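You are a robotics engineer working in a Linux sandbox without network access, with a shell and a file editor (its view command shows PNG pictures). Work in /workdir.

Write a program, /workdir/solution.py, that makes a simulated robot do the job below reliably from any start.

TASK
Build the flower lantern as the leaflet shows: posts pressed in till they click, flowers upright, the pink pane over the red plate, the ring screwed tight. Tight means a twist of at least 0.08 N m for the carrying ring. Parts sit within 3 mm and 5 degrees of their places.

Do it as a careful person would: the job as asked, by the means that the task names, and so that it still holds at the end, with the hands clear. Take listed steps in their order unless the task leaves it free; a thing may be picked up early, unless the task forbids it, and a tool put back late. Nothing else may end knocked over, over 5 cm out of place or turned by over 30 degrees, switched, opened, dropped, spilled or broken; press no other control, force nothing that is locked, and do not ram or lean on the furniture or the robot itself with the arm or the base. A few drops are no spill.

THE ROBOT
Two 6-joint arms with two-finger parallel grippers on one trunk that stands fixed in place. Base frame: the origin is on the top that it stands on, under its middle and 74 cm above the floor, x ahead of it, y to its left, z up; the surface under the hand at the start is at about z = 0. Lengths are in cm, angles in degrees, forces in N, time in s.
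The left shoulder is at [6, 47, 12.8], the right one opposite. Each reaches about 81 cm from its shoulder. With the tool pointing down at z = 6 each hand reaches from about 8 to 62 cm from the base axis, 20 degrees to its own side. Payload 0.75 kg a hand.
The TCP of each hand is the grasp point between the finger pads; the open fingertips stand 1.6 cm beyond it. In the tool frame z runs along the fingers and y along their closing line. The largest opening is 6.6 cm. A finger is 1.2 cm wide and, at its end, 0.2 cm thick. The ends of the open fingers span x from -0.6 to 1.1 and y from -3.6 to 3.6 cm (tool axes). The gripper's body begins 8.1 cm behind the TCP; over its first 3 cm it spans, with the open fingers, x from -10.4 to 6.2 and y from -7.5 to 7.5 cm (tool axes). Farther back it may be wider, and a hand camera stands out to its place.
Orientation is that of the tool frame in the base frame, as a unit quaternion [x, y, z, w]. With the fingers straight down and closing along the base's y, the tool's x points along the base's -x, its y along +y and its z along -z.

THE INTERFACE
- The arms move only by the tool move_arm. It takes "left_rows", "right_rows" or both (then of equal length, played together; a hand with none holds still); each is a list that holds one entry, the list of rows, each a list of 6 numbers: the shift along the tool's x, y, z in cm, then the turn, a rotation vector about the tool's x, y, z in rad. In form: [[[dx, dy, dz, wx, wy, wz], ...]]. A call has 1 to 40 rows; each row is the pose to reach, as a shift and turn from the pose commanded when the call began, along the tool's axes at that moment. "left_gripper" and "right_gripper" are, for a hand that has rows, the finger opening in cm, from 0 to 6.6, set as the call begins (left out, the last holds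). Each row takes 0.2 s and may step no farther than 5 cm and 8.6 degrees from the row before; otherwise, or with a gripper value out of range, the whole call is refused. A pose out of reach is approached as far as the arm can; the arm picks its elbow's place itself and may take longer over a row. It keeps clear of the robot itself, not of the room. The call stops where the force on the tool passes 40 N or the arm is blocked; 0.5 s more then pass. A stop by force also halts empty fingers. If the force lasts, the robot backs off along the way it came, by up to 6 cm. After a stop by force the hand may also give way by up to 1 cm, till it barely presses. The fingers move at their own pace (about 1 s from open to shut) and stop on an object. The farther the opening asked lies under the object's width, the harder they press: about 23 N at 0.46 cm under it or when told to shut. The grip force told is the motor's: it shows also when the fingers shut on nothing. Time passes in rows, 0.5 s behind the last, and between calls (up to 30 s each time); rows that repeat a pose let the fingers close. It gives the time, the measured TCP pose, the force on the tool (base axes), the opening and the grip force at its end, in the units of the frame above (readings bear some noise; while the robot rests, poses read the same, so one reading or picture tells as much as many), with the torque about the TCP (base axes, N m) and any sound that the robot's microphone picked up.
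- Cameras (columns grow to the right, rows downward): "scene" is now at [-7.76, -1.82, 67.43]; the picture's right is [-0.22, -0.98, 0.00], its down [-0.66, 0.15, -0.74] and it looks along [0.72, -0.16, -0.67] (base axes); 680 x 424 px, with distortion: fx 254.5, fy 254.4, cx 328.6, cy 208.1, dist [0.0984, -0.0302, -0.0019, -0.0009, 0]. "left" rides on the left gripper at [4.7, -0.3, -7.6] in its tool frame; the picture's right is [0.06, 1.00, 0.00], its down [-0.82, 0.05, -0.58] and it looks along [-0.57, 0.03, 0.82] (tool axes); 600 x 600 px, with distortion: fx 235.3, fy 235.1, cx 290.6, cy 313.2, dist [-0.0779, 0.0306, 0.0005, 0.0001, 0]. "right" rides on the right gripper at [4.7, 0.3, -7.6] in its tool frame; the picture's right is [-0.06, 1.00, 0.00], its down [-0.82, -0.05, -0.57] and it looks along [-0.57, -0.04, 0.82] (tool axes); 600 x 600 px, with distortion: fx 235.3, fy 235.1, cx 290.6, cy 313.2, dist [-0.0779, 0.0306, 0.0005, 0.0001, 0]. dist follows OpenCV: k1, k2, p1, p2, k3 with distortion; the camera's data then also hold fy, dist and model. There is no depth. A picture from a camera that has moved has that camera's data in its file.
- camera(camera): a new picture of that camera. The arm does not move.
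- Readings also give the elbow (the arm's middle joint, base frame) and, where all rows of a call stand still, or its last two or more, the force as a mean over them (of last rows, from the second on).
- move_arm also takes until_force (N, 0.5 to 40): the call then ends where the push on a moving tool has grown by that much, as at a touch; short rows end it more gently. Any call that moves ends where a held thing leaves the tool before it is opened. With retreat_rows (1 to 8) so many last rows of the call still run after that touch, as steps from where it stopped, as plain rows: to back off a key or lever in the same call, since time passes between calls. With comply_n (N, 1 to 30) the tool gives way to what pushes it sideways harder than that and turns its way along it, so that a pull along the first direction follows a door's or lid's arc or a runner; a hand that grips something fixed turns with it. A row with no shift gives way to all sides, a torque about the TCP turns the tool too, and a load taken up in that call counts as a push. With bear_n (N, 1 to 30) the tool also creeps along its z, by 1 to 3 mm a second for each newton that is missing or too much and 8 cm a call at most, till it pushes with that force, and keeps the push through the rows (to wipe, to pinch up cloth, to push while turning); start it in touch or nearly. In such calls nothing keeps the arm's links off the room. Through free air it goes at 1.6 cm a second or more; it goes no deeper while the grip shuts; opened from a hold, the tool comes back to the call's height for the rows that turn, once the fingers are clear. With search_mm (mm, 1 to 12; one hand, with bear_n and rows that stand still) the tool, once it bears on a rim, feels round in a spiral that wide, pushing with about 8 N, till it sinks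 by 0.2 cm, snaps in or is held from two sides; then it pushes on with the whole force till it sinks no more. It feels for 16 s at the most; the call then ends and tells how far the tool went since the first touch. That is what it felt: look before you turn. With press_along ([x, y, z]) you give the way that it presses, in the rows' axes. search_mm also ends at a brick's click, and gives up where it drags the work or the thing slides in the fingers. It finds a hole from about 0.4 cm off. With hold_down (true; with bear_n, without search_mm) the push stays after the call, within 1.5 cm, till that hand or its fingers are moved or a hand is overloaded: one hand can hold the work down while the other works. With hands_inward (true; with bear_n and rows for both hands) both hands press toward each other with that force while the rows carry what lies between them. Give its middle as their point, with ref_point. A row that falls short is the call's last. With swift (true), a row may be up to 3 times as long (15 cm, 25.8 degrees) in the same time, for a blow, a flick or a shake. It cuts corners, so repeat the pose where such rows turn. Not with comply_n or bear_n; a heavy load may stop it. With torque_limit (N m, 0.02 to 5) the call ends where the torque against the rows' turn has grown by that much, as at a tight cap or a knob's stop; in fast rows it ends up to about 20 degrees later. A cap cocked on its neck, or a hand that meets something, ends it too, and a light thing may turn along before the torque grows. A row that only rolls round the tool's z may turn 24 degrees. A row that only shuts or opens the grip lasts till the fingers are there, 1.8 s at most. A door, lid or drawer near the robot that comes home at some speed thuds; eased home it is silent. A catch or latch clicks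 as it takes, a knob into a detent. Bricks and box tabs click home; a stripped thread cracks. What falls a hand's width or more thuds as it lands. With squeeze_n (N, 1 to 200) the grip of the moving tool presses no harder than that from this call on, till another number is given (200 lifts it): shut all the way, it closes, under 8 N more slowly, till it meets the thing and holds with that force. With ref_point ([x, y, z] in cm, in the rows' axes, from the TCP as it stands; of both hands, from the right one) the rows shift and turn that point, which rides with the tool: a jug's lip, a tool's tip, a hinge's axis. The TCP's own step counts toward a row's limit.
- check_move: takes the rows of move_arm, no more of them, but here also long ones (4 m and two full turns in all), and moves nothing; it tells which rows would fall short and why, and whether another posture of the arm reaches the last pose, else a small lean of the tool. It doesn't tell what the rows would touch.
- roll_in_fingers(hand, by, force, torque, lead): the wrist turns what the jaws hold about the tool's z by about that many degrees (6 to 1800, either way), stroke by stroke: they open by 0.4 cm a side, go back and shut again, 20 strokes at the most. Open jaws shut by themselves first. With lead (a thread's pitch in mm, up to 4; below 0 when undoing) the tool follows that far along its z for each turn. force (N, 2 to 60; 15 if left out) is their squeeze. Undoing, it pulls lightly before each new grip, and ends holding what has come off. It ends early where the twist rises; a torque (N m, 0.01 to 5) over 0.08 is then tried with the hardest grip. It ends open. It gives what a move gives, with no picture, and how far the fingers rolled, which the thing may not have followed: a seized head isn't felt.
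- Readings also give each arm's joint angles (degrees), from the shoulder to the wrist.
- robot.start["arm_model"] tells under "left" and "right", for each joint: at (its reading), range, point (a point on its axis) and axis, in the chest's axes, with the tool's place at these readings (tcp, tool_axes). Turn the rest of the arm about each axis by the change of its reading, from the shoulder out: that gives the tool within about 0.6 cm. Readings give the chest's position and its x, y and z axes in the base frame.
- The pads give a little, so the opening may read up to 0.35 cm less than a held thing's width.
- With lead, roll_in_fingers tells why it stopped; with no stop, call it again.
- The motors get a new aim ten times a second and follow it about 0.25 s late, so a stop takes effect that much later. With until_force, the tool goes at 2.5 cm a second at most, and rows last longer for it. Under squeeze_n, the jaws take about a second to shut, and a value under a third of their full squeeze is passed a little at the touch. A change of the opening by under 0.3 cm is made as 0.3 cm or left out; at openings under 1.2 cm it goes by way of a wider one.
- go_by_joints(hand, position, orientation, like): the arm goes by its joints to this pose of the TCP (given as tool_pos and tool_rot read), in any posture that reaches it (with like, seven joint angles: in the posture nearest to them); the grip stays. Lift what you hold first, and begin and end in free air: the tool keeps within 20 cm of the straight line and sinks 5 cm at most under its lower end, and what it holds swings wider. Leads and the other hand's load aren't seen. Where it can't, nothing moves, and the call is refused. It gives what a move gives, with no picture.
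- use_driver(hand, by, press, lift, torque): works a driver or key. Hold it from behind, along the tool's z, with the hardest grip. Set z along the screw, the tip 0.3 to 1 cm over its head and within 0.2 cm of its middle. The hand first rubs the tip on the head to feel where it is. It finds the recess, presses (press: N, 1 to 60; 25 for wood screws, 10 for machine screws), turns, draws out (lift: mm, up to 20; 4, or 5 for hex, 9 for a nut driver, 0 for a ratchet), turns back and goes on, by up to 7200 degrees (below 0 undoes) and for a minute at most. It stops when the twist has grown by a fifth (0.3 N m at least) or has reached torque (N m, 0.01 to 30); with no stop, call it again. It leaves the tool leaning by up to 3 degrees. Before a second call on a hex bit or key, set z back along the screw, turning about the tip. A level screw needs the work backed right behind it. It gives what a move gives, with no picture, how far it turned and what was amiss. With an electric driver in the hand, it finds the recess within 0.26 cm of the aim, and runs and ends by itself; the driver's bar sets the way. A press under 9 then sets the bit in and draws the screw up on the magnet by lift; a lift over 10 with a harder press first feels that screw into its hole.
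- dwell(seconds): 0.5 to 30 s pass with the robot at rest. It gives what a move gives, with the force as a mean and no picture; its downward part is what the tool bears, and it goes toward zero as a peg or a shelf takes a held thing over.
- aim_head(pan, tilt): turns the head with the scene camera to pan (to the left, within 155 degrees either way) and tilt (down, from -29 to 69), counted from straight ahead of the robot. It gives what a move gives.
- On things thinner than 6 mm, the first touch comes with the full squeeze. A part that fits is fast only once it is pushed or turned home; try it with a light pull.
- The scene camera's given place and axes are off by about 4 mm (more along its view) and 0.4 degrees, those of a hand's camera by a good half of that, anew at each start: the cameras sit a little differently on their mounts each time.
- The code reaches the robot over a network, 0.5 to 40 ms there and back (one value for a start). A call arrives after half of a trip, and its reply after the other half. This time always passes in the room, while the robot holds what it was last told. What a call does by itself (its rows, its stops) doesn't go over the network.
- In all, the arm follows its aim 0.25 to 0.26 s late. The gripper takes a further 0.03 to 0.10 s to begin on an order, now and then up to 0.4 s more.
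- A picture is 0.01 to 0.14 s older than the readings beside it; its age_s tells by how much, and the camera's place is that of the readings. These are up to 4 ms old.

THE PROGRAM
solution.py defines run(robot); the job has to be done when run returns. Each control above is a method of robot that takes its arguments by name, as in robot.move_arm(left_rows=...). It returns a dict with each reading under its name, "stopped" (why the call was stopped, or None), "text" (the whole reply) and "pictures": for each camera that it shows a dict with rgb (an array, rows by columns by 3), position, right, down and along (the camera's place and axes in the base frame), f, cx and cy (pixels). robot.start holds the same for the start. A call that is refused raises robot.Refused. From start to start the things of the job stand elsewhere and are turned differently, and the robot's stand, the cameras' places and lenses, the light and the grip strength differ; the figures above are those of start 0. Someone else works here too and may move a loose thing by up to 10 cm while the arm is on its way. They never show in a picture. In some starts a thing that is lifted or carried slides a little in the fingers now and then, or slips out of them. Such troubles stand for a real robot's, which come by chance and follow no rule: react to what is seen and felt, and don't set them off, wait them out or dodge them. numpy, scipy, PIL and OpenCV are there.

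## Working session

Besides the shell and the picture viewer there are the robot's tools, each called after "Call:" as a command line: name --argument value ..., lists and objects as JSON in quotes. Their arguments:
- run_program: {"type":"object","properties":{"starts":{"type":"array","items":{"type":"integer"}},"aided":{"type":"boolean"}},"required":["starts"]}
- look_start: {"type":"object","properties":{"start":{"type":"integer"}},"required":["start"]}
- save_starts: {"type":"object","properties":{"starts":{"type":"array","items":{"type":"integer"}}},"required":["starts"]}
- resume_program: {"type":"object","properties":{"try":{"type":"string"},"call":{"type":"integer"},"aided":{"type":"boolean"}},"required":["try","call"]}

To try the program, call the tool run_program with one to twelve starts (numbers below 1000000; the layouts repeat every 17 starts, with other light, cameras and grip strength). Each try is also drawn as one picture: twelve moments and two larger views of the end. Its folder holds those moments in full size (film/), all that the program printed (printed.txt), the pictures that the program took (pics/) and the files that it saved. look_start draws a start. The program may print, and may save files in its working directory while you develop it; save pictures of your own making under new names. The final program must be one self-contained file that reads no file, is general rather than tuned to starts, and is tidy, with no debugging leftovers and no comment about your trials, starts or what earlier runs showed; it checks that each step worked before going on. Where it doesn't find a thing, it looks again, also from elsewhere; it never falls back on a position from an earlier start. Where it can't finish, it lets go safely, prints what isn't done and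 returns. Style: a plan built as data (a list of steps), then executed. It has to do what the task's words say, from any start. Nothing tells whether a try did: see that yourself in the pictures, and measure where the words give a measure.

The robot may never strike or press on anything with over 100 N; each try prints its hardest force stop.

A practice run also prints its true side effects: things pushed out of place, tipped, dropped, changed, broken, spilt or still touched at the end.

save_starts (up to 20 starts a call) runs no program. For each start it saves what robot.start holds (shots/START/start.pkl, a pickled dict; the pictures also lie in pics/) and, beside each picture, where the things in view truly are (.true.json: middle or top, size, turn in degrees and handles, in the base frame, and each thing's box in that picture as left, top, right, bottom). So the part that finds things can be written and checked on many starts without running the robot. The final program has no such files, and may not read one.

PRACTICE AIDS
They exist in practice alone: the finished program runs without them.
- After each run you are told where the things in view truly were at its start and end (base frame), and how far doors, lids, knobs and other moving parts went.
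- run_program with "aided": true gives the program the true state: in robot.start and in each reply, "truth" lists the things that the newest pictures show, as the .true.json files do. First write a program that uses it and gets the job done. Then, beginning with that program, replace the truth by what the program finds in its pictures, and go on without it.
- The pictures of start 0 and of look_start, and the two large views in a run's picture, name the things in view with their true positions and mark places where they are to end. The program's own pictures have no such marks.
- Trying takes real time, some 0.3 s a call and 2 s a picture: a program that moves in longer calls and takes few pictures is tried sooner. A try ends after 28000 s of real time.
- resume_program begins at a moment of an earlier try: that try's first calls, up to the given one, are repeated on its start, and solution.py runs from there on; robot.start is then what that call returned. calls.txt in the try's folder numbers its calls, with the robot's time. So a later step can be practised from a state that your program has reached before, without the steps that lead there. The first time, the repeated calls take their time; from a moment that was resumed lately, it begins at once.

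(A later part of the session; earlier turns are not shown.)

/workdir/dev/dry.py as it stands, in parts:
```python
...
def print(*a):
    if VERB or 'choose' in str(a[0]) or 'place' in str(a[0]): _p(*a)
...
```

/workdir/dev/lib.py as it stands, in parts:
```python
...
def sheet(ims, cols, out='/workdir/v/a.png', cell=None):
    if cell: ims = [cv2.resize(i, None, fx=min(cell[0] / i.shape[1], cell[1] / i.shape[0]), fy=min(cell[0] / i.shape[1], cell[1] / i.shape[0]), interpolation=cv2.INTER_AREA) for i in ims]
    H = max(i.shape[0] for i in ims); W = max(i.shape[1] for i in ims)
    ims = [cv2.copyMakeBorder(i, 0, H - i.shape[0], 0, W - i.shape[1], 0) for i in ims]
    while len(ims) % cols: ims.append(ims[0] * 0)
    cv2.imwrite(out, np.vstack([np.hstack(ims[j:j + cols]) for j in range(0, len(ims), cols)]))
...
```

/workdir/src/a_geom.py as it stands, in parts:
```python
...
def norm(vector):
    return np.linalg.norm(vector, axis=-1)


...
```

Call:
run_program --starts '[114,115,116,117,118,119,120,121,129,105,107,111]' --aided false

```text
start 114: the program ran to its end; ended at 1233 s after 767 calls; force stops 0; side effects: none; picture: runs/040_start114/film.png
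truly, at the start (base frame, cm): lantern base middle [48.9, -9.8, 1.2], turned -115.0 degrees; flameless votive light middle [33.7, 40.5, 2.5], turned -109.0 degrees; blue flower pane middle [43.8, 18.7, 6.5], turned 94.0 degrees; yellow flower pane middle [56.5, 19.7, 6.5], turned 94.0 degrees; green flower pane middle [37.4, 18.3, 6.5], turned 94.0 degrees; pink flower pane middle [50.2, 19.2, 6.5], turned 94.0 degrees; lantern roof middle [51.5, -37.5, 4.3], turned 108.0 degrees; grooved corner post middle [36.5, -42.2, 7.5], turned 83.0 degrees; grooved corner post middle [37.2, -36.7, 7.5], turned 83.0 degrees; grooved corner post middle [37.9, -31.1, 7.5], turned 83.0 degrees; grooved corner post middle [38.6, -25.6, 7.5], turned 83.0 degrees; carrying ring middle [47.9, 31.0, 1.5], turned 94.0 degrees; flower lantern leaflet middle [16.9, -8.8, 13.3], turned 89.0 degrees; pane rack board middle [46.8, 24.0, 1.4], turned 94.0 degrees; post rack board middle [46.5, -35.1, 1.2], turned 83.0 degrees
truly, at the end (base frame, cm): lantern base middle [39.0, -11.8, 1.2], turned -89.0 degrees; yellow flower pane middle [39.0, -7.0, 8.0], turned 1.0 degrees; green flower pane middle [39.2, -16.4, 8.0], turned 1.0 degrees; pink flower pane middle [34.3, -11.8, 8.0], turned 91.0 degrees; lantern roof middle [39.1, -11.7, 16.6], turned -179.0 degrees; grooved corner post middle [34.4, -16.6, 7.6], turned 92.0 degrees; grooved corner post middle [34.2, -7.2, 7.6], turned 92.0 degrees; grooved corner post middle [43.6, -6.9, 7.6], turned 92.0 degrees; carrying ring middle [39.1, -11.7, 21.4], turned 15.0 degrees; post rack board middle [46.5, -35.1, 1.2], turned 83.0 degrees; pane rack board middle [46.8, 24.0, 1.4], turned 94.0 degrees; flower lantern leaflet middle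 [16.9, -8.8, 13.3], turned 89.0 degrees
The lantern is built.

start 115: the program ran to its end; ended at 1194 s after 760 calls; force stops 0; side effects: none; picture: runs/040_start115/film.png
truly, at the start (base frame, cm): lantern base middle [50.2, -1.0, 1.2], turned 42.0 degrees; flameless votive light middle [36.8, 5.2, 2.5], turned 87.0 degrees; blue flower pane middle [42.0, 20.2, 6.5], turned 88.0 degrees; yellow flower pane middle [54.8, 19.9, 6.5], turned 88.0 degrees; green flower pane middle [35.6, 20.4, 6.5], turned 88.0 degrees; pink flower pane middle [48.4, 20.0, 6.5], turned 88.0 degrees; lantern roof middle [51.0, -28.9, 4.3], turned 14.0 degrees; grooved corner post middle [39.9, -40.9, 7.5], turned 88.0 degrees; grooved corner post middle [40.1, -35.3, 7.5], turned 88.0 degrees; grooved corner post middle [40.3, -29.7, 7.5], turned 88.0 degrees; grooved corner post middle [40.5, -24.1, 7.5], turned 88.0 degrees; carrying ring middle [50.3, 33.8, 1.5], turned 144.0 degrees; post rack board middle [49.2, -32.8, 1.2], turned 88.0 degrees; pane rack board middle [45.5, 25.1, 1.4], turned 88.0 degrees; flower lantern leaflet middle [19.8, -10.4, 13.3], turned 86.0 degrees
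truly, at the end (base frame, cm): lantern base middle [39.4, -10.2, 1.2], turned 6.0 degrees; blue flower pane middle [39.0, -5.5, 8.0], turned 6.0 degrees; yellow flower pane middle [34.7, -10.6, 8.0], turned 96.0 degrees; pink flower pane middle [39.9, -14.8, 8.0], turned 6.0 degrees; lantern roof middle [39.5, -10.1, 16.6], turned 6.0 degrees; grooved corner post middle [35.2, -15.3, 7.6], turned 96.0 degrees; grooved corner post middle [34.3, -6.0, 7.6], turned 97.0 degrees; grooved corner post middle [43.6, -5.0, 7.6], turned 97.0 degrees; carrying ring middle [39.5, -10.1, 21.4], turned 7.0 degrees; post rack board middle [49.2, -32.8, 1.2], turned 88.0 degrees; pane rack board middle [45.5, 25.1, 1.4], turned 88.0 degrees; flower lantern leaflet middle [19.8, -10.4, 13.3], turned 86.0 degrees
The lantern is built.

start 116: the program ran to its end; ended at 1249 s after 750 calls; force stops 0; side effects: none; picture: runs/040_start116/film.png
truly, at the start (base frame, cm): lantern base middle [40.1, -4.5, 1.2], turned 83.0 degrees; flameless votive light middle [44.6, 42.5, 2.5], turned -89.0 degrees; blue flower pane middle [43.1, 19.0, 6.5], turned 90.0 degrees; yellow flower pane middle [55.9, 19.0, 6.5], turned 90.0 degrees; green flower pane middle [36.7, 19.0, 6.5], turned 90.0 degrees; pink flower pane middle [49.5, 19.0, 6.5], turned 90.0 degrees; lantern roof middle [49.7, -34.1, 4.3], turned -106.0 degrees; grooved corner post middle [36.7, -42.6, 7.5], turned 81.0 degrees; grooved corner post middle [37.5, -37.0, 7.5], turned 81.0 degrees; grooved corner post middle [38.3, -31.5, 7.5], turned 81.0 degrees; grooved corner post middle [39.2, -26.0, 7.5], turned 81.0 degrees; carrying ring middle [42.9, 33.5, 1.5], turned -154.0 degrees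; flower lantern leaflet middle [19.0, 0.2, 13.3], turned 93.0 degrees; post rack board middle [46.8, -35.6, 1.2], turned 81.0 degrees
truly, at the end (base frame, cm): lantern base middle [38.5, -11.2, 1.2], turned 91.0 degrees; blue flower pane middle [33.8, -11.3, 8.0], turned 91.0 degrees; yellow flower pane middle [38.6, -16.0, 8.0], turned 1.0 degrees; green flower pane middle [38.4, -6.6, 8.0], turned 1.0 degrees; lantern roof middle [38.5, -11.2, 16.6], turned -90.0 degrees; grooved corner post middle [33.8, -16.0, 7.6], turned 91.0 degrees; grooved corner post middle [33.7, -6.6, 7.6], turned 91.0 degrees; grooved corner post middle [43.1, -6.5, 7.6], turned 91.0 degrees; carrying ring middle [38.5, -11.2, 21.4], turned 0.0 degrees; post rack board middle [46.8, -35.6, 1.2], turned 81.0 degrees; pane rack board middle [46.5, 24.0, 1.4], turned 90.0 degrees
The lantern is built.

start 117: the program ran to its end; ended at 1260 s after 765 calls; force stops 0; side effects: none; picture: runs/040_start117/film.png
truly, at the start (base frame, cm): lantern base middle [49.1, -7.7, 1.2], turned -101.0 degrees; flameless votive light middle [36.0, 31.6, 3.4], turned 76.0 degrees; blue flower pane middle [43.6, 18.2, 6.5], turned 93.0 degrees; yellow flower pane middle [56.4, 18.8, 6.5], turned 93.0 degrees; green flower pane middle [37.2, 17.9, 6.5], turned 93.0 degrees; pink flower pane middle [50.0, 18.5, 6.5], turned 93.0 degrees; lantern roof middle [51.4, -28.7, 4.3], turned 179.0 degrees; grooved corner post middle [36.9, -40.8, 7.5], turned 89.0 degrees; grooved corner post middle [36.9, -35.2, 7.5], turned 89.0 degrees; grooved corner post middle [37.0, -29.6, 7.5], turned 89.0 degrees; grooved corner post middle [37.1, -24.0, 7.5], turned 89.0 degrees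; carrying ring middle [44.4, 31.7, 1.5], turned -140.0 degrees; flower lantern leaflet middle [18.1, -1.5, 13.3], turned 88.0 degrees; post rack board middle [46.0, -32.5, 1.2], turned 89.0 degrees
truly, at the end (base frame, cm): lantern base middle [38.2, -10.1, 1.2], turned -90.0 degrees; yellow flower pane middle [38.3, -5.4, 8.0], turned 0.0 degrees; green flower pane middle [38.4, -14.8, 8.0], turned 0.0 degrees; pink flower pane middle [33.6, -10.2, 8.0], turned 91.0 degrees; lantern roof middle [38.3, -10.2, 16.6], turned 179.0 degrees; grooved corner post middle [33.7, -14.9, 7.6], turned 91.0 degrees; grooved corner post middle [33.6, -5.5, 7.6], turned 91.0 degrees; grooved corner post middle [43.0, -5.4, 7.6], turned 90.0 degrees; carrying ring middle [38.3, -10.2, 21.4], turned -177.0 degrees; post rack board middle [46.0, -32.5, 1.2], turned 89.0 degrees; pane rack board middle [46.7, 23.4, 1.4], turned 93.0 degrees
The lantern is built.

start 118: the program ran to its end; ended at 1219 s after 770 calls; force stops 0; side effects: none; picture: runs/040_start118/film.png
truly, at the start (base frame, cm): lantern base middle [43.2, -3.8, 1.2], turned -45.0 degrees; flameless votive light middle [61.7, -7.2, 2.5], turned -110.0 degrees; blue flower pane middle [44.3, 19.4, 6.5], turned 89.0 degrees; yellow flower pane middle [57.1, 19.2, 6.5], turned 89.0 degrees; green flower pane middle [37.9, 19.5, 6.5], turned 89.0 degrees; pink flower pane middle [50.7, 19.3, 6.5], turned 89.0 degrees; lantern roof middle [52.2, -34.1, 4.3], turned 86.0 degrees; grooved corner post middle [37.6, -41.4, 7.5], turned 86.0 degrees; grooved corner post middle [38.0, -35.8, 7.5], turned 86.0 degrees; grooved corner post middle [38.5, -30.2, 7.5], turned 86.0 degrees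; grooved corner post middle [38.9, -24.6, 7.5], turned 86.0 degrees; carrying ring middle [44.5, 31.7, 1.5], turned 146.0 degrees; flower lantern leaflet middle [17.2, -0.7, 13.3], turned 87.0 degrees; post rack board middle [47.2, -33.7, 1.2], turned 86.0 degrees; pane rack board middle [47.8, 24.4, 1.4], turned 89.0 degrees
truly, at the end (base frame, cm): lantern base middle [38.9, -10.8, 1.2], turned 2.0 degrees; blue flower pane middle [38.8, -6.0, 8.0], turned 2.0 degrees; yellow flower pane middle [34.1, -10.9, 8.0], turned 92.0 degrees; pink flower pane middle [39.1, -15.5, 8.0], turned 2.0 degrees; lantern roof middle [39.0, -10.6, 16.6], turned 92.0 degrees; grooved corner post middle [34.3, -15.6, 7.6], turned 93.0 degrees; grooved corner post middle [34.0, -6.2, 7.6], turned 93.0 degrees; grooved corner post middle [43.4, -5.8, 7.6], turned 92.0 degrees; carrying ring middle [39.0, -10.6, 21.4], turned 3.0 degrees; post rack board middle [47.2, -33.7, 1.2], turned 86.0 degrees; pane rack board middle [47.8, 24.4, 1.4], turned 89.0 degrees
The lantern is built.

start 119: the program ran to its end; ended at 1346 s after 831 calls; force stops 0; side effects: none; picture: runs/040_start119/film.png
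truly, at the start (base frame, cm): lantern base middle [42.7, -1.8, 1.2], turned 169.0 degrees; blue flower pane middle [41.5, 21.2, 6.5], turned 86.0 degrees; yellow flower pane middle [54.3, 20.4, 6.5], turned 86.0 degrees; green flower pane middle [35.1, 21.6, 6.5], turned 86.0 degrees; pink flower pane middle [47.9, 20.8, 6.5], turned 86.0 degrees; lantern roof middle [49.1, -38.2, 4.3], turned 85.0 degrees; grooved corner post middle [37.5, -43.0, 7.5], turned 86.0 degrees; grooved corner post middle [38.0, -37.4, 7.5], turned 86.0 degrees; grooved corner post middle [38.4, -31.8, 7.5], turned 86.0 degrees; grooved corner post middle [38.8, -26.3, 7.5], turned 86.0 degrees; carrying ring middle [39.6, 33.3, 3.1], turned 86.0 degrees; flower lantern leaflet middle [17.5, -8.7, 13.3], turned 90.0 degrees; post rack board middle [47.1, -35.3, 1.2], turned 86.0 degrees; pane rack board middle [45.2, 26.0, 1.4], turned 86.0 degrees
truly, at the end (base frame, cm): lantern base middle [37.1, -6.8, 1.2], turned 149.0 degrees; blue flower pane middle [34.6, -10.9, 8.0], turned -31.0 degrees; green flower pane middle [33.0, -4.5, 8.0], turned 59.0 degrees; pink flower pane middle [39.4, -2.8, 8.0], turned -31.0 degrees; lantern roof middle [37.2, -6.8, 16.6], turned 59.0 degrees; grooved corner post middle [30.6, -8.5, 7.6], turned 60.0 degrees; grooved corner post middle [35.4, -0.4, 7.6], turned 60.0 degrees; grooved corner post middle [38.7, -13.3, 7.6], turned 60.0 degrees; grooved corner post middle [43.5, -5.2, 7.6], turned 60.0 degrees; carrying ring middle [37.2, -6.8, 21.4], turned 152.0 degrees; post rack board middle [47.1, -35.3, 1.2], turned 86.0 degrees; pane rack board middle [45.2, 25.9, 1.4], turned 86.0 degrees; flower lantern leaflet middle [17.5, -8.7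, 13.3], turned 90.0 degrees
The lantern is built.

start 120: the program ran to its end; ended at 1354 s after 819 calls; force stops 0; side effects: none; picture: runs/040_start120/film.png
truly, at the start (base frame, cm): lantern base middle [43.1, -5.1, 1.2], turned -74.0 degrees; flameless votive light middle [34.9, 32.1, 3.4], turned 145.0 degrees; blue flower pane middle [44.8, 18.8, 6.5], turned 95.0 degrees; yellow flower pane middle [57.6, 20.1, 6.5], turned 95.0 degrees; green flower pane middle [38.5, 18.2, 6.5], turned 95.0 degrees; pink flower pane middle [51.2, 19.5, 6.5], turned 95.0 degrees; lantern roof middle [50.7, -38.2, 4.3], turned 64.0 degrees; grooved corner post middle [37.2, -41.4, 7.5], turned 90.0 degrees; grooved corner post middle [37.2, -35.8, 7.5], turned 90.0 degrees; grooved corner post middle [37.2, -30.2, 7.5], turned 90.0 degrees; grooved corner post middle [37.2, -24.6, 7.5], turned 90.0 degrees; carrying ring middle [41.1, 30.5, 3.1], turned 95.0 degrees; flower lantern leaflet middle [19.0, -5.2, 13.3], turned 89.0 degrees; pane rack board middle [47.7, 24.1, 1.4], turned 95.0 degrees; post rack board middle [46.2, -33.0, 1.2], turned 90.0 degrees
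truly, at the end (base frame, cm): lantern base middle [37.4, -9.3, 1.2], turned -106.0 degrees; yellow flower pane middle [38.8, -4.8, 8.0], turned -16.0 degrees; green flower pane middle [36.2, -13.8, 8.0], turned -16.0 degrees; pink flower pane middle [32.9, -8.0, 8.0], turned 74.0 degrees; lantern roof middle [37.4, -9.3, 16.6], turned 73.0 degrees; grooved corner post middle [31.7, -12.6, 7.6], turned 75.0 degrees; grooved corner post middle [34.2, -3.5, 7.6], turned 75.0 degrees; grooved corner post middle [43.2, -6.1, 7.6], turned 74.0 degrees; carrying ring middle [37.4, -9.3, 21.4], turned -18.0 degrees; post rack board middle [46.2, -33.0, 1.2], turned 90.0 degrees; pane rack board middle [47.7, 24.2, 1.4], turned 95.0 degrees; flower lantern leaflet middle [19.0, -5.2, 13.3], turned 89.0 degrees
The lantern is built.

start 121: the program ran to its end; ended at 1398 s after 855 calls; force stops 0; side effects: none; picture: runs/040_start121/film.png
truly, at the start (base frame, cm): lantern base middle [40.7, -3.2, 1.2], turned -141.0 degrees; flameless votive light middle [50.6, 36.3, 3.4], turned 19.0 degrees; blue flower pane middle [43.1, 19.8, 6.5], turned 88.0 degrees; yellow flower pane middle [55.9, 19.4, 6.5], turned 88.0 degrees; green flower pane middle [36.7, 20.0, 6.5], turned 88.0 degrees; pink flower pane middle [49.5, 19.6, 6.5], turned 88.0 degrees; lantern roof middle [48.1, -30.9, 4.3], turned -22.0 degrees; grooved corner post middle [36.9, -41.0, 7.5], turned 89.0 degrees; grooved corner post middle [37.0, -35.4, 7.5], turned 89.0 degrees; grooved corner post middle [37.1, -29.8, 7.5], turned 89.0 degrees; grooved corner post middle [37.2, -24.2, 7.5], turned 89.0 degrees; carrying ring middle [40.8, 31.9, 3.1], turned 88.0 degrees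; flower lantern leaflet middle [18.3, -8.8, 13.3], turned 92.0 degrees; pane rack board middle [46.6, 24.7, 1.4], turned 88.0 degrees; post rack board middle [46.0, -32.7, 1.2], turned 89.0 degrees
truly, at the end (base frame, cm): lantern base middle [38.2, -10.1, 1.2], turned -95.0 degrees; yellow flower pane middle [38.8, -5.5, 8.0], turned -5.0 degrees; green flower pane middle [37.8, -14.8, 8.0], turned -6.0 degrees; pink flower pane middle [33.6, -9.6, 8.0], turned 85.0 degrees; lantern roof middle [38.4, -10.0, 16.6], turned -5.0 degrees; grooved corner post middle [33.2, -14.4, 7.6], turned 85.0 degrees; grooved corner post middle [34.0, -5.0, 7.6], turned 85.0 degrees; grooved corner post middle [43.4, -5.9, 7.6], turned 84.0 degrees; carrying ring middle [38.4, -10.0, 21.4], turned 178.0 degrees; post rack board middle [46.0, -32.7, 1.2], turned 89.0 degrees; pane rack board middle [46.6, 24.7, 1.4], turned 88.0 degrees; flower lantern leaflet middle [18.3, -8.8, 13.3], turned 92.0 degrees
Trouble in trying to set the ring on its stud: the fingers have missed the part
Trouble in trying to set the ring on its stud: the part is not where it was
The lantern is built.

start 129: the program ran to its end; ended at 1337 s after 861 calls; force stops 0; side effects: none; picture: runs/040_start129/film.png
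truly, at the start (base frame, cm): lantern base middle [49.6, -2.1, 1.2], turned -115.0 degrees; flameless votive light middle [31.8, 25.0, 3.0], turned 71.0 degrees; blue flower pane middle [44.5, 19.9, 6.5], turned 97.0 degrees; yellow flower pane middle [57.2, 21.4, 6.5], turned 97.0 degrees; green flower pane middle [38.1, 19.1, 6.5], turned 97.0 degrees; pink flower pane middle [50.8, 20.7, 6.5], turned 97.0 degrees; lantern roof middle [52.1, -29.3, 4.3], turned 66.0 degrees; grooved corner post middle [36.8, -42.7, 7.5], turned 88.0 degrees; grooved corner post middle [37.1, -37.2, 7.5], turned 88.0 degrees; grooved corner post middle [37.3, -31.6, 7.5], turned 88.0 degrees; grooved corner post middle [37.5, -26.0, 7.5], turned 88.0 degrees; carrying ring middle [40.4, 31.4, 3.1], turned 97.0 degrees; flower lantern leaflet middle [18.3, -5.2, 13.3], turned 86.0 degrees; pane rack board middle [47.2, 25.3, 1.4], turned 97.0 degrees; post rack board middle [46.2, -34.7, 1.2], turned 88.0 degrees
truly, at the end (base frame, cm): lantern base middle [39.7, -11.5, 1.2], turned -91.0 degrees; yellow flower pane middle [39.9, -6.8, 8.0], turned -1.0 degrees; green flower pane middle [39.8, -16.2, 8.0], turned -1.0 degrees; pink flower pane middle [35.1, -11.4, 8.0], turned 89.0 degrees; lantern roof middle [39.8, -11.5, 16.6], turned 88.0 degrees; grooved corner post middle [35.0, -16.1, 7.6], turned 89.0 degrees; grooved corner post middle [35.2, -6.7, 7.6], turned 89.0 degrees; grooved corner post middle [44.6, -6.9, 7.6], turned 89.0 degrees; carrying ring middle [39.8, -11.5, 21.4], turned 3.0 degrees; post rack board middle [46.2, -34.7, 1.2], turned 88.0 degrees; pane rack board middle [47.2, 25.3, 1.4], turned 97.0 degrees; flower lantern leaflet middle [18.3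, -5.2, 13.3], turned 86.0 degrees
The lantern is built.

start 105: the program ran to its end; ended at 1263 s after 798 calls; force stops 0; side effects: none; picture: runs/040_start105/film.png
truly, at the start (base frame, cm): lantern base middle [46.5, -8.8, 1.2], turned -46.0 degrees; flameless votive light middle [51.0, 6.3, 2.5], turned 46.0 degrees; blue flower pane middle [44.8, 20.3, 6.5], turned 94.0 degrees; yellow flower pane middle [57.5, 21.1, 6.5], turned 94.0 degrees; green flower pane middle [38.4, 19.8, 6.5], turned 94.0 degrees; pink flower pane middle [51.1, 20.7, 6.5], turned 94.0 degrees; lantern roof middle [50.8, -36.6, 4.3], turned -173.0 degrees; grooved corner post middle [40.0, -42.7, 7.5], turned 92.0 degrees; grooved corner post middle [39.8, -37.1, 7.5], turned 92.0 degrees; grooved corner post middle [39.6, -31.5, 7.5], turned 92.0 degrees; grooved corner post middle [39.5, -26.0, 7.5], turned 92.0 degrees; carrying ring middle [41.0, 33.3, 1.6], turned 106.0 degrees; flower lantern leaflet middle [19.4, -7.8, 13.3], turned 96.0 degrees; post rack board middle [48.7, -34.0, 1.2], turned 92.0 degrees; pane rack board middle [47.8, 25.5, 1.4], turned 94.0 degrees
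truly, at the end (base frame, cm): lantern base middle [39.7, -12.0, 1.2], turned 5.0 degrees; blue flower pane middle [39.3, -7.2, 8.0], turned 5.0 degrees; yellow flower pane middle [35.1, -12.3, 8.0], turned 96.0 degrees; pink flower pane middle [40.2, -16.5, 8.0], turned 5.0 degrees; lantern roof middle [39.7, -11.9, 16.6], turned -176.0 degrees; grooved corner post middle [35.5, -17.0, 7.6], turned 96.0 degrees; grooved corner post middle [34.6, -7.7, 7.6], turned 96.0 degrees; grooved corner post middle [44.0, -6.8, 7.6], turned 95.0 degrees; carrying ring middle [39.7, -11.9, 21.4], turned 3.0 degrees; post rack board middle [48.7, -34.0, 1.2], turned 92.0 degrees; pane rack board middle [47.8, 25.5, 1.4], turned 94.0 degrees; flower lantern leaflet middle [19.4, -7.8, 13.3], turned 96.0 degrees
The lantern is built.

start 107: the program ran to its end; ended at 1329 s after 825 calls; force stops 0; side effects: none; picture: runs/040_start107/film.png
truly, at the start (base frame, cm): lantern base middle [40.3, -5.8, 1.2], turned 127.0 degrees; flameless votive light middle [31.4, 35.4, 3.0], turned 44.0 degrees; blue flower pane middle [44.3, 20.0, 6.5], turned 92.0 degrees; yellow flower pane middle [57.1, 20.4, 6.5], turned 92.0 degrees; green flower pane middle [37.9, 19.8, 6.5], turned 92.0 degrees; pink flower pane middle [50.7, 20.2, 6.5], turned 92.0 degrees; lantern roof middle [51.5, -35.9, 4.3], turned -46.0 degrees; grooved corner post middle [37.5, -42.4, 7.5], turned 90.0 degrees; grooved corner post middle [37.5, -36.8, 7.5], turned 90.0 degrees; grooved corner post middle [37.5, -31.2, 7.5], turned 90.0 degrees; grooved corner post middle [37.5, -25.6, 7.5], turned 90.0 degrees; carrying ring middle [43.9, 34.3, 1.5], turned -151.0 degrees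; post rack board middle [46.5, -34.0, 1.2], turned 90.0 degrees; flower lantern leaflet middle [17.8, -2.9, 13.3], turned 90.0 degrees
truly, at the end (base frame, cm): lantern base middle [40.1, -10.8, 1.2], turned 84.0 degrees; blue flower pane middle [35.3, -10.3, 8.0], turned 84.0 degrees; yellow flower pane middle [39.6, -15.4, 8.0], turned -6.0 degrees; green flower pane middle [40.5, -6.2, 8.0], turned -6.0 degrees; lantern roof middle [40.1, -10.7, 16.6], turned -6.0 degrees; grooved corner post middle [34.9, -15.0, 7.6], turned 85.0 degrees; grooved corner post middle [35.8, -5.7, 7.6], turned 85.0 degrees; grooved corner post middle [45.1, -6.6, 7.6], turned 84.0 degrees; carrying ring middle [40.2, -10.7, 21.4], turned 175.0 degrees; post rack board middle [46.5, -34.0, 1.2], turned 90.0 degrees; pane rack board middle [47.5, 25.1, 1.4], turned 92.0 degrees
The lantern is built.

start 111: the program ran to its end; ended at 1293 s after 803 calls; force stops 0; side effects: none; picture: runs/040_start111/film.png
truly, at the start (base frame, cm): lantern base middle [49.6, -4.9, 1.2], turned 61.0 degrees; flameless votive light middle [31.5, 1.4, 2.5], turned 178.0 degrees; blue flower pane middle [43.1, 19.0, 6.5], turned 90.0 degrees; yellow flower pane middle [55.9, 19.0, 6.5], turned 90.0 degrees; green flower pane middle [36.7, 19.0, 6.5], turned 90.0 degrees; pink flower pane middle [49.5, 19.0, 6.5], turned 90.0 degrees; lantern roof middle [49.9, -39.1, 4.3], turned 25.0 degrees; grooved corner post middle [37.3, -42.0, 7.5], turned 92.0 degrees; grooved corner post middle [37.2, -36.4, 7.5], turned 92.0 degrees; grooved corner post middle [37.0, -30.8, 7.5], turned 92.0 degrees; grooved corner post middle [36.8, -25.2, 7.5], turned 92.0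 degrees; carrying ring middle [48.3, 33.2, 1.5], turned -23.0 degrees; flower lantern leaflet middle [16.8, -8.1, 13.3], turned 91.0 degrees; pane rack board middle [46.5, 24.0, 1.4], turned 90.0 degrees; post rack board middle [46.1, -33.4, 1.2], turned 92.0 degrees
truly, at the end (base frame, cm): lantern base middle [39.6, -11.8, 1.2], turned 93.0 degrees; blue flower pane middle [34.8, -12.0, 8.0], turned 93.0 degrees; yellow flower pane middle [39.8, -16.4, 8.0], turned 3.0 degrees; green flower pane middle [39.3, -7.1, 8.0], turned 3.0 degrees; lantern roof middle [39.5, -11.7, 16.6], turned 93.0 degrees; grooved corner post middle [35.1, -16.7, 7.6], turned 95.0 degrees; grooved corner post middle [34.5, -7.4, 7.6], turned 94.0 degrees; grooved corner post middle [43.9, -6.8, 7.6], turned 94.0 degrees; carrying ring middle [39.5, -11.7, 21.4], turned -170.0 degrees; post rack board middle [46.1, -33.4, 1.2], turned 92.0 degrees; pane rack board middle [46.5, 24.0, 1.4], turned 90.0 degrees; flower lantern leaflet middle [16.8, -8.1, 13.3], turned 91.0 degrees
The lantern is built.
```

```bash
cd /workdir; md5sum solution.py runs/040_start114/solution.py; ls runs/040_start114 runs/040_start114/film; ls runs/040_start114/pics | tail -6; tail -12 runs/040_start114/calls.txt | cut -c1-200; for r in runs/040_*; do echo "$r snaps: $(grep -ci 'snap\|click' $r/calls.txt) | $(cat $r/printed.txt | tr '\n' '|' | cut -c1-200)"; done
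```

```text
0fdd36e8b7ea21052e6557f40961c5c0  solution.py
0fdd36e8b7ea21052e6557f40961c5c0  runs/040_start114/solution.py
runs/040_start114:
calls.txt
film
film.png
pics
printed.txt
solution.py

runs/040_start114/film:
00_0s.png
01_31s.png
02_84s.png
03_112s.png
04_207s.png
05_286s.png
06_445s.png
07_609s.png
08_754s.png
09_889s.png
10_1102s.png
11_1233s.png
816_left.json
816_left.png
819_right.json
819_right.png
821_left.json
821_left.png
756 1215.5 s move_arm
757 1218.8 s move_arm
758 1219.9 s dwell
759 1219.9 s camera
760 1221.2 s dwell
761 1221.2 s camera
762 1223.2 s dwell
763 1223.2 s camera
764 1224.7 s dwell
765 1224.7 s camera
766 1229.1 s move_arm
767 1232.8 s move_arm
runs/040_start105 snaps: 0 | The lantern is built.|
runs/040_start107 snaps: 0 | The lantern is built.|
runs/040_start111 snaps: 0 | The lantern is built.|
runs/040_start114 snaps: 0 | The lantern is built.|
runs/040_start115 snaps: 0 | The lantern is built.|
runs/040_start116 snaps: 0 | The lantern is built.|
runs/040_start117 snaps: 0 | The lantern is built.|
runs/040_start118 snaps: 0 | The lantern is built.|
runs/040_start119 snaps: 0 | The lantern is built.|
runs/040_start120 snaps: 0 | The lantern is built.|
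runs/040_start121 snaps: 0 | Trouble in trying to set the ring on its stud: the fingers have missed the part|Trouble in trying to set the ring on its stud: the part is not where it was|The lantern is built.|
runs/040_start129 snaps: 0 | The lantern is built.|
```

View /workdir/runs/040_start119/film.png

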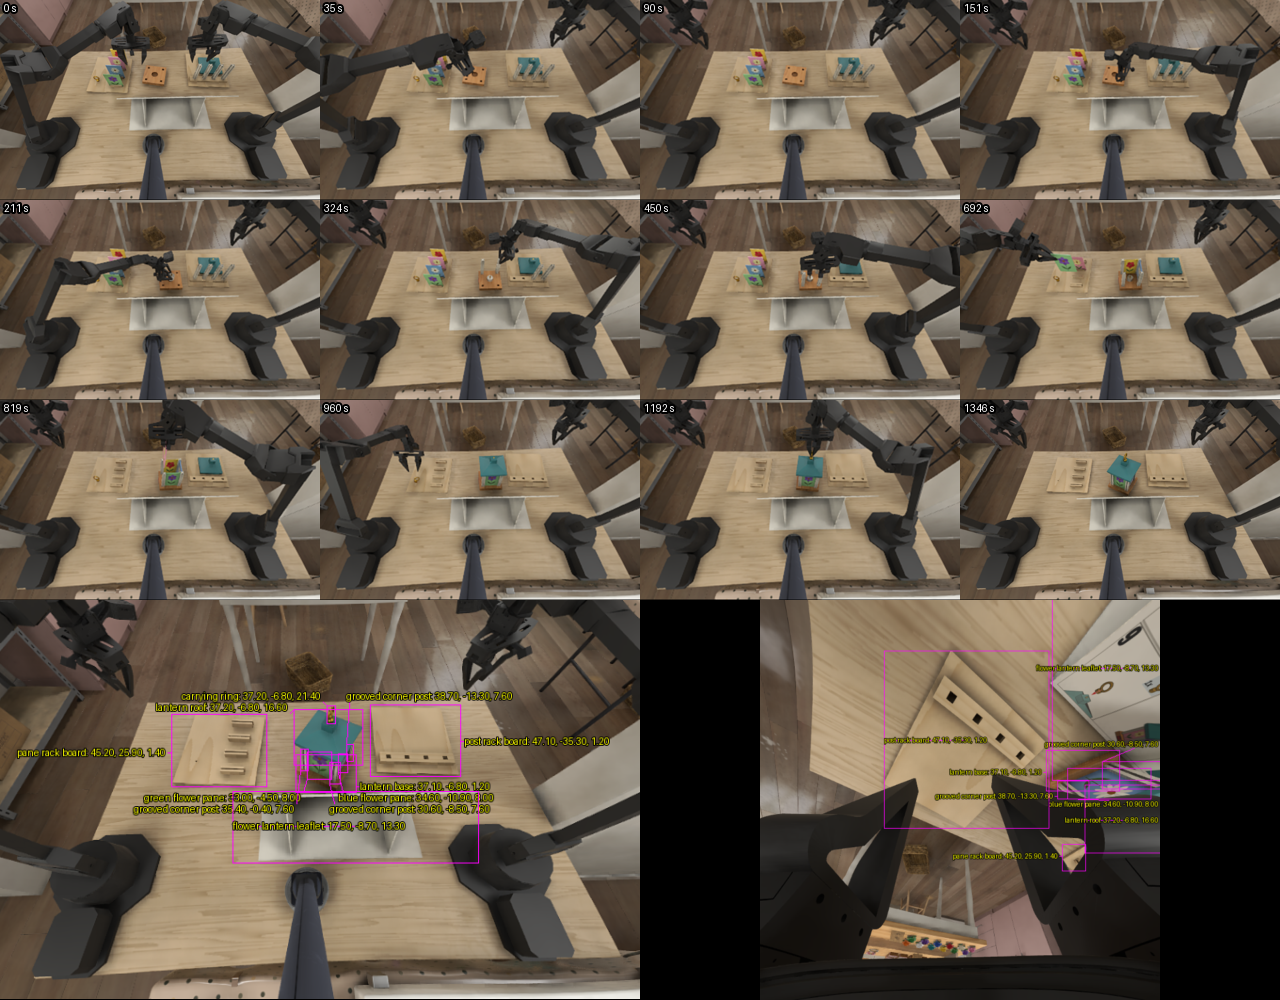

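```bash
cd /workdir; cat > dev/judge040.py <<'E'
import numpy as np
D={114:((39.0,-11.8,-89),dict(yellow=(39.0,-7.0,1),green=(39.2,-16.4,1),pink=(34.3,-11.8,91),roof=(39.1,-11.7,-179),ring=(39.1,-11.7,None)),[(34.4,-16.6,92),(34.2,-7.2,92),(43.6,-6.9,92)]),
115:((39.4,-10.2,6),dict(blue=(39.0,-5.5,6),yellow=(34.7,-10.6,96),pink=(39.9,-14.8,6),roof=(39.5,-10.1,6),ring=(39.5,-10.1,None)),[(35.2,-15.3,96),(34.3,-6.0,97),(43.6,-5.0,97)]),
116:((38.5,-11.2,91),dict(blue=(33.8,-11.3,91),yellow=(38.6,-16.0,1),green=(38.4,-6.6,1),roof=(38.5,-11.2,-90),ring=(38.5,-11.2,None)),[(33.8,-16.0,91),(33.7,-6.6,91),(43.1,-6.5,91)]),
117:((38.2,-10.1,-90),dict(yellow=(38.3,-5.4,0),green=(38.4,-14.8,0),pink=(33.6,-10.2,91),roof=(38.3,-10.2,179),ring=(38.3,-10.2,None)),[(33.7,-14.9,91),(33.6,-5.5,91),(43.0,-5.4,90)]),
118:((38.9,-10.8,2),dict(blue=(38.8,-6.0,2),yellow=(34.1,-10.9,92),pink=(39.1,-15.5,2),roof=(39.0,-10.6,92),ring=(39.0,-10.6,None)),[(34.3,-15.6,93),(34.0,-6.2,93),(43.4,-5.8,92)]),
119:((37.1,-6.8,149),dict(blue=(34.6,-10.9,-31),green=(33.0,-4.5,59),pink=(39.4,-2.8,-31),roof=(37.2,-6.8,59),ring=(37.2,-6.8,None)),[(30.6,-8.5,60),(35.4,-.4,60),(38.7,-13.3,60),(43.5,-5.2,60)]),
120:((37.4,-9.3,-106),dict(yellow=(38.8,-4.8,-16),green=(36.2,-13.8,-16),pink=(32.9,-8.0,74),roof=(37.4,-9.3,73),ring=(37.4,-9.3,None)),[(31.7,-12.6,75),(34.2,-3.5,75),(43.2,-6.1,74)]),
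121:((38.2,-10.1,-95),dict(yellow=(38.8,-5.5,-5),green=(37.8,-14.8,-6),pink=(33.6,-9.6,85),roof=(38.4,-10.0,-5),ring=(38.4,-10.0,None)),[(33.2,-14.4,85),(34.0,-5.0,85),(43.4,-5.9,84)]),
129:((39.7,-11.5,-91),dict(yellow=(39.9,-6.8,-1),green=(39.8,-16.2,-1),pink=(35.1,-11.4,89),roof=(39.8,-11.5,88),ring=(39.8,-11.5,None)),[(35.0,-16.1,89),(35.2,-6.7,89),(44.6,-6.9,89)]),
105:((39.7,-12.0,5),dict(blue=(39.3,-7.2,5),yellow=(35.1,-12.3,96),pink=(40.2,-16.5,5),roof=(39.7,-11.9,-176),ring=(39.7,-11.9,None)),[(35.5,-17.0,96),(34.6,-7.7,96),(44.0,-6.8,95)]),
107:((40.1,-10.8,84),dict(blue=(35.3,-10.3,84),yellow=(39.6,-15.4,-6),green=(40.5,-6.2,-6),roof=(40.1,-10.7,-6),ring=(40.2,-10.7,None)),[(34.9,-15.0,85),(35.8,-5.7,85),(45.1,-6.6,84)]),
111:((39.6,-11.8,93),dict(blue=(34.8,-12.0,93),yellow=(39.8,-16.4,3),green=(39.3,-7.1,3),roof=(39.5,-11.7,93),ring=(39.5,-11.7,None)),[(35.1,-16.7,95),(34.5,-7.4,94),(43.9,-6.8,94)])}
G=dict(pink=(0,-4.7),blue=(0,4.7),yellow=(-4.7,0),green=(4.7,0),roof=(0,0),ring=(0,0))
for k,(b,P,posts) in D.items():
    a=np.radians(-b[2]); R=np.array([[np.cos(a),-np.sin(a)],[np.sin(a),np.cos(a)]]); e={}; ang=[]
    for n,p in list(P.items())+[('post%d'%i,p) for i,p in enumerate(posts)]:
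        l=R@np.subtract(p[:2],b[:2]); e[n]=10*np.linalg.norm(l-(G[n] if n in G else 4.7*np.sign(l)))
        if p[2] is not None: ang.append(abs((p[2]-b[2]+45)%90-45))
    w=max(e,key=e.get); print(k,'worst %s %.1f mm, worst turn %d deg'%(w,e[w],max(ang)))
E
python dev/judge040.py; python - <<'E'
import glob,cv2,json,numpy as np,sys
sys.path.insert(0,'/workdir/dev')
from lib import sheet
ims=[]
for r in sorted(glob.glob('/workdir/runs/040_*')):
    f=sorted(glob.glob(r+'/pics/*_left.png'),key=lambda s:int(s.split('/')[-1].split('_')[0]))[-1]
    im=cv2.imread(f)[0:440,80:520].copy(); cv2.putText(im,r[-3:],(5,25),0,.9,(0,0,255),2); ims.append(im)
sheet(ims,4,cell=(380,380))
E
```

```text
114 worst green 1.5 mm, worst turn 1 deg
115 worst roof 1.4 mm, worst turn 1 deg
116 worst yellow 1.0 mm, worst turn 1 deg
117 worst post0 2.2 mm, worst turn 1 deg
118 worst roof 2.2 mm, worst turn 1 deg
119 worst green 1.4 mm, worst turn 1 deg
120 worst post0 1.4 mm, worst turn 1 deg
121 worst roof 2.2 mm, worst turn 1 deg
129 worst green 1.8 mm, worst turn 1 deg
105 worst pink 2.0 mm, worst turn 1 deg
107 worst post2 1.7 mm, worst turn 1 deg
111 worst post1 1.7 mm, worst turn 2 deg
```

View /workdir/v/a.png

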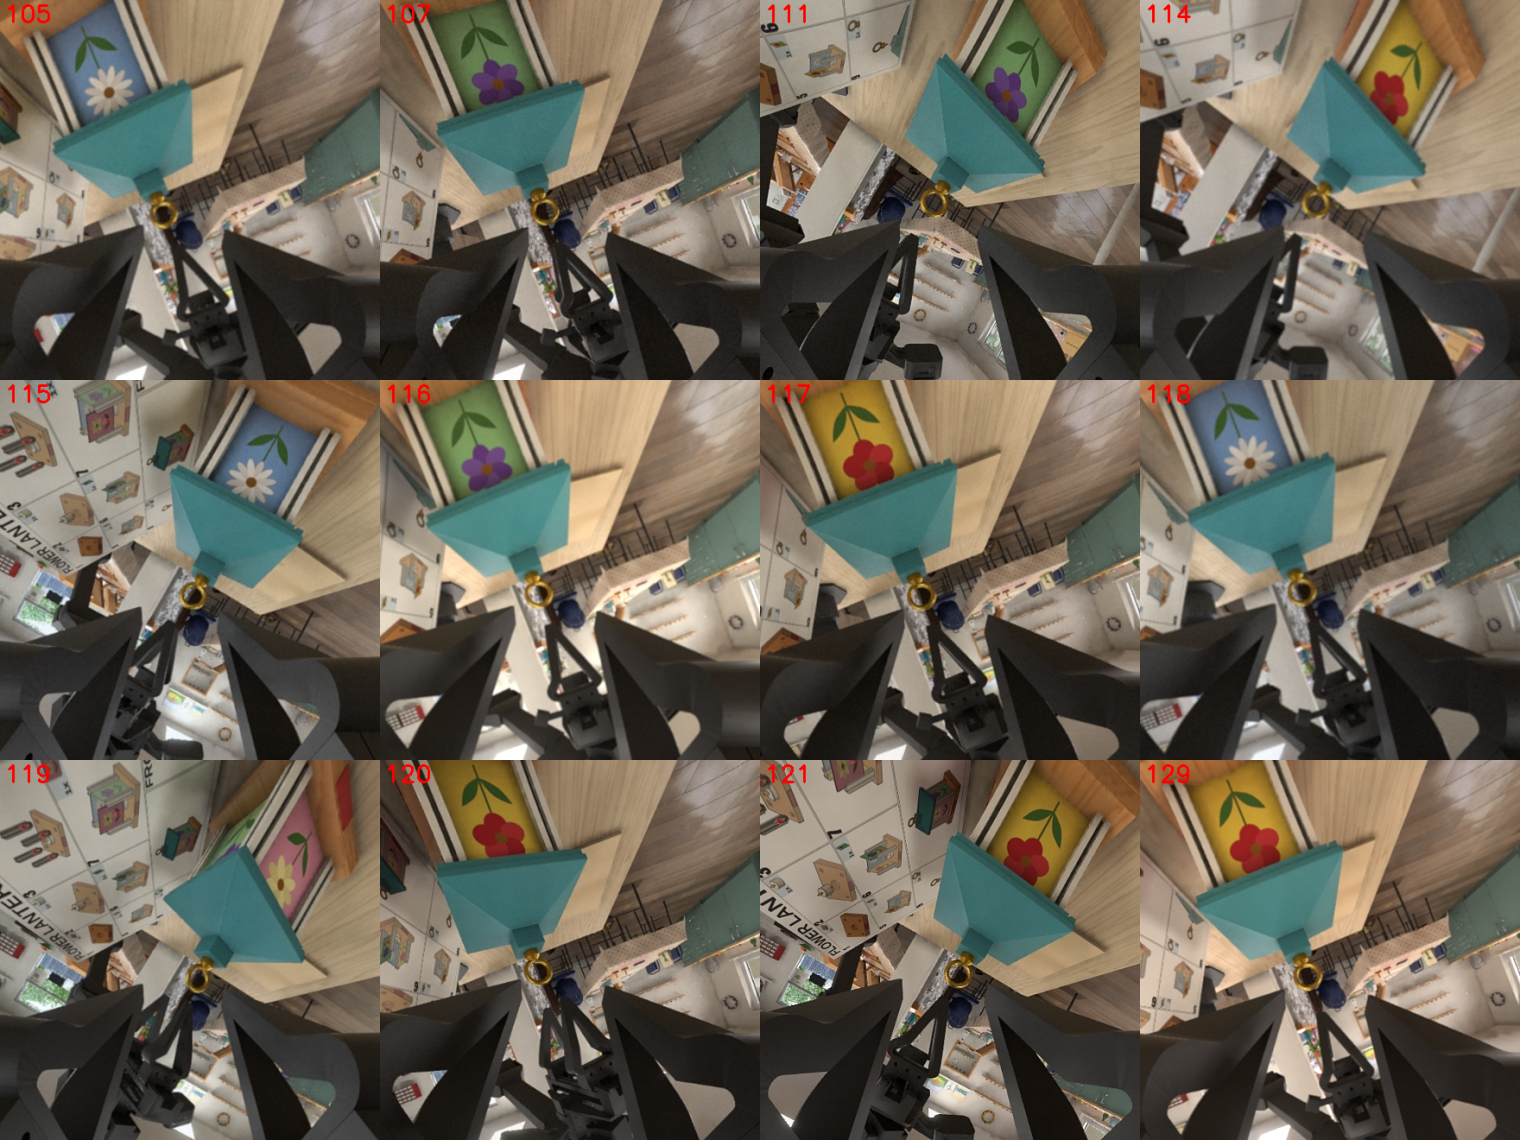

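```bash
cd /workdir; python - <<'E'
import glob,cv2,json,numpy as np,sys
sys.path.insert(0,'/workdir/dev')
from lib import sheet
r='/workdir/runs/040_start121'
fs=sorted(glob.glob(r+'/pics/*.png'),key=lambda s:int(s.split('/')[-1].split('_')[0]))
sc=[i for i,f in enumerate(fs) if 'scene' in f]; print([fs[i].split('/')[-1] for i in sc])
a=sc[-2]; sel=[f for f in fs[a-5:sc[-1]+9] if 'left' in f]
print([f.split('/')[-1] for f in sel])
ims=[]
for f in sel[:15]:
    im=cv2.imread(f)[40:420,110:490].copy(); cv2.putText(im,f.split('/')[-1][:3],(5,25),0,.9,(0,0,255),2); ims.append(im)
sheet(ims,5,cell=(300,300))
E
```

```text
['000_scene.png', '005_scene.png', '058_scene.png', '060_scene.png', '686_scene.png', '711_scene.png']
['661_left.png', '667_left.png', '672_left.png', '676_left.png', '689_left.png', '692_left.png', '695_left.png', '708_left.png', '714_left.png', '717_left.png', '720_left.png', '733_left.png', '737_left.png']
```

View /workdir/v/a.png

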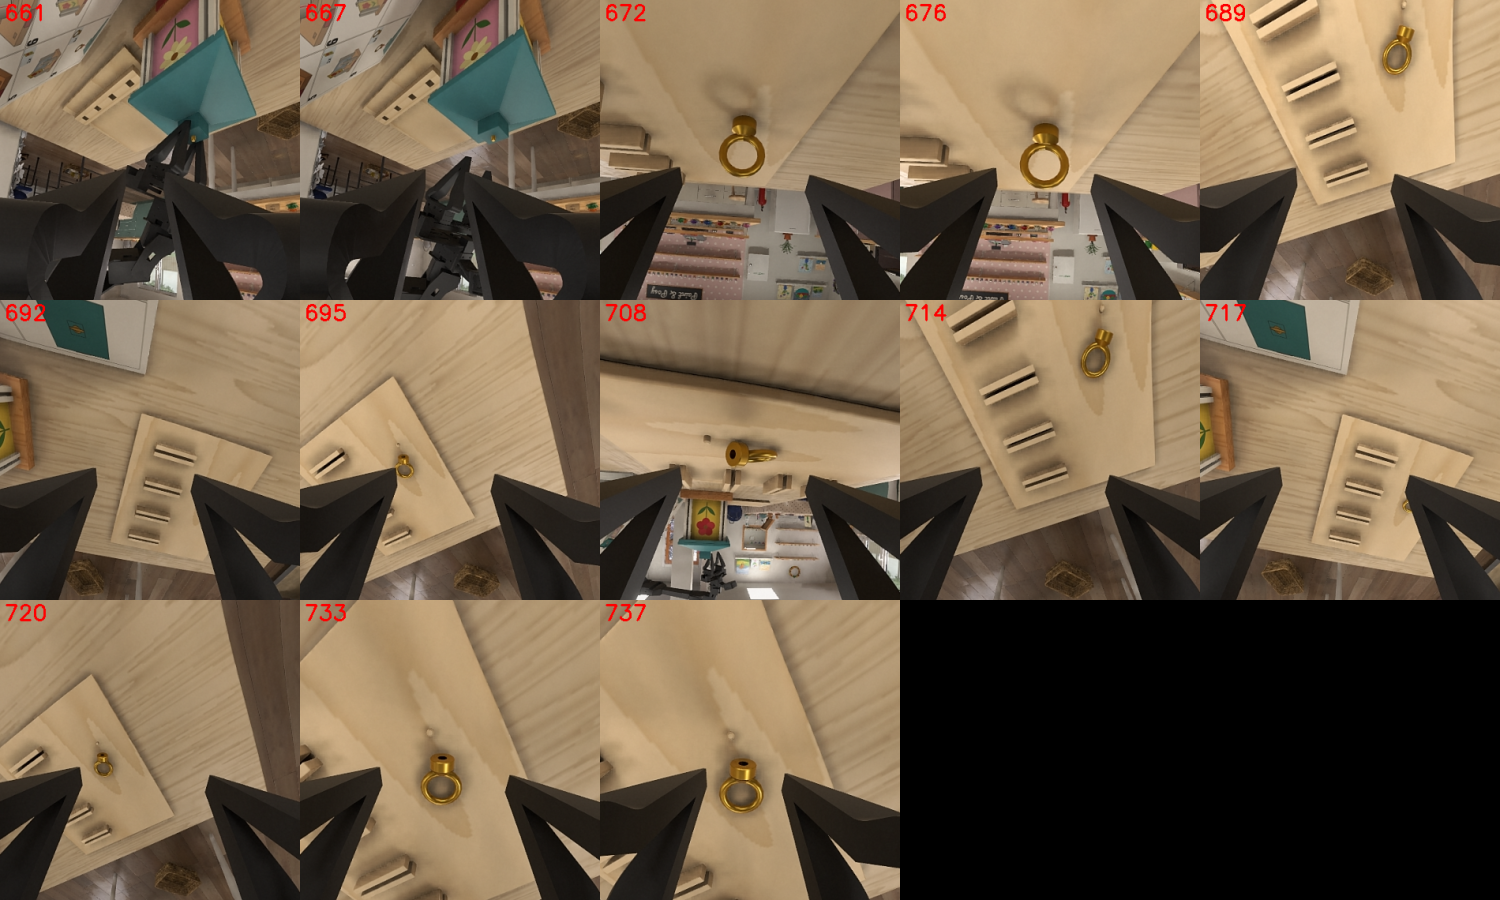

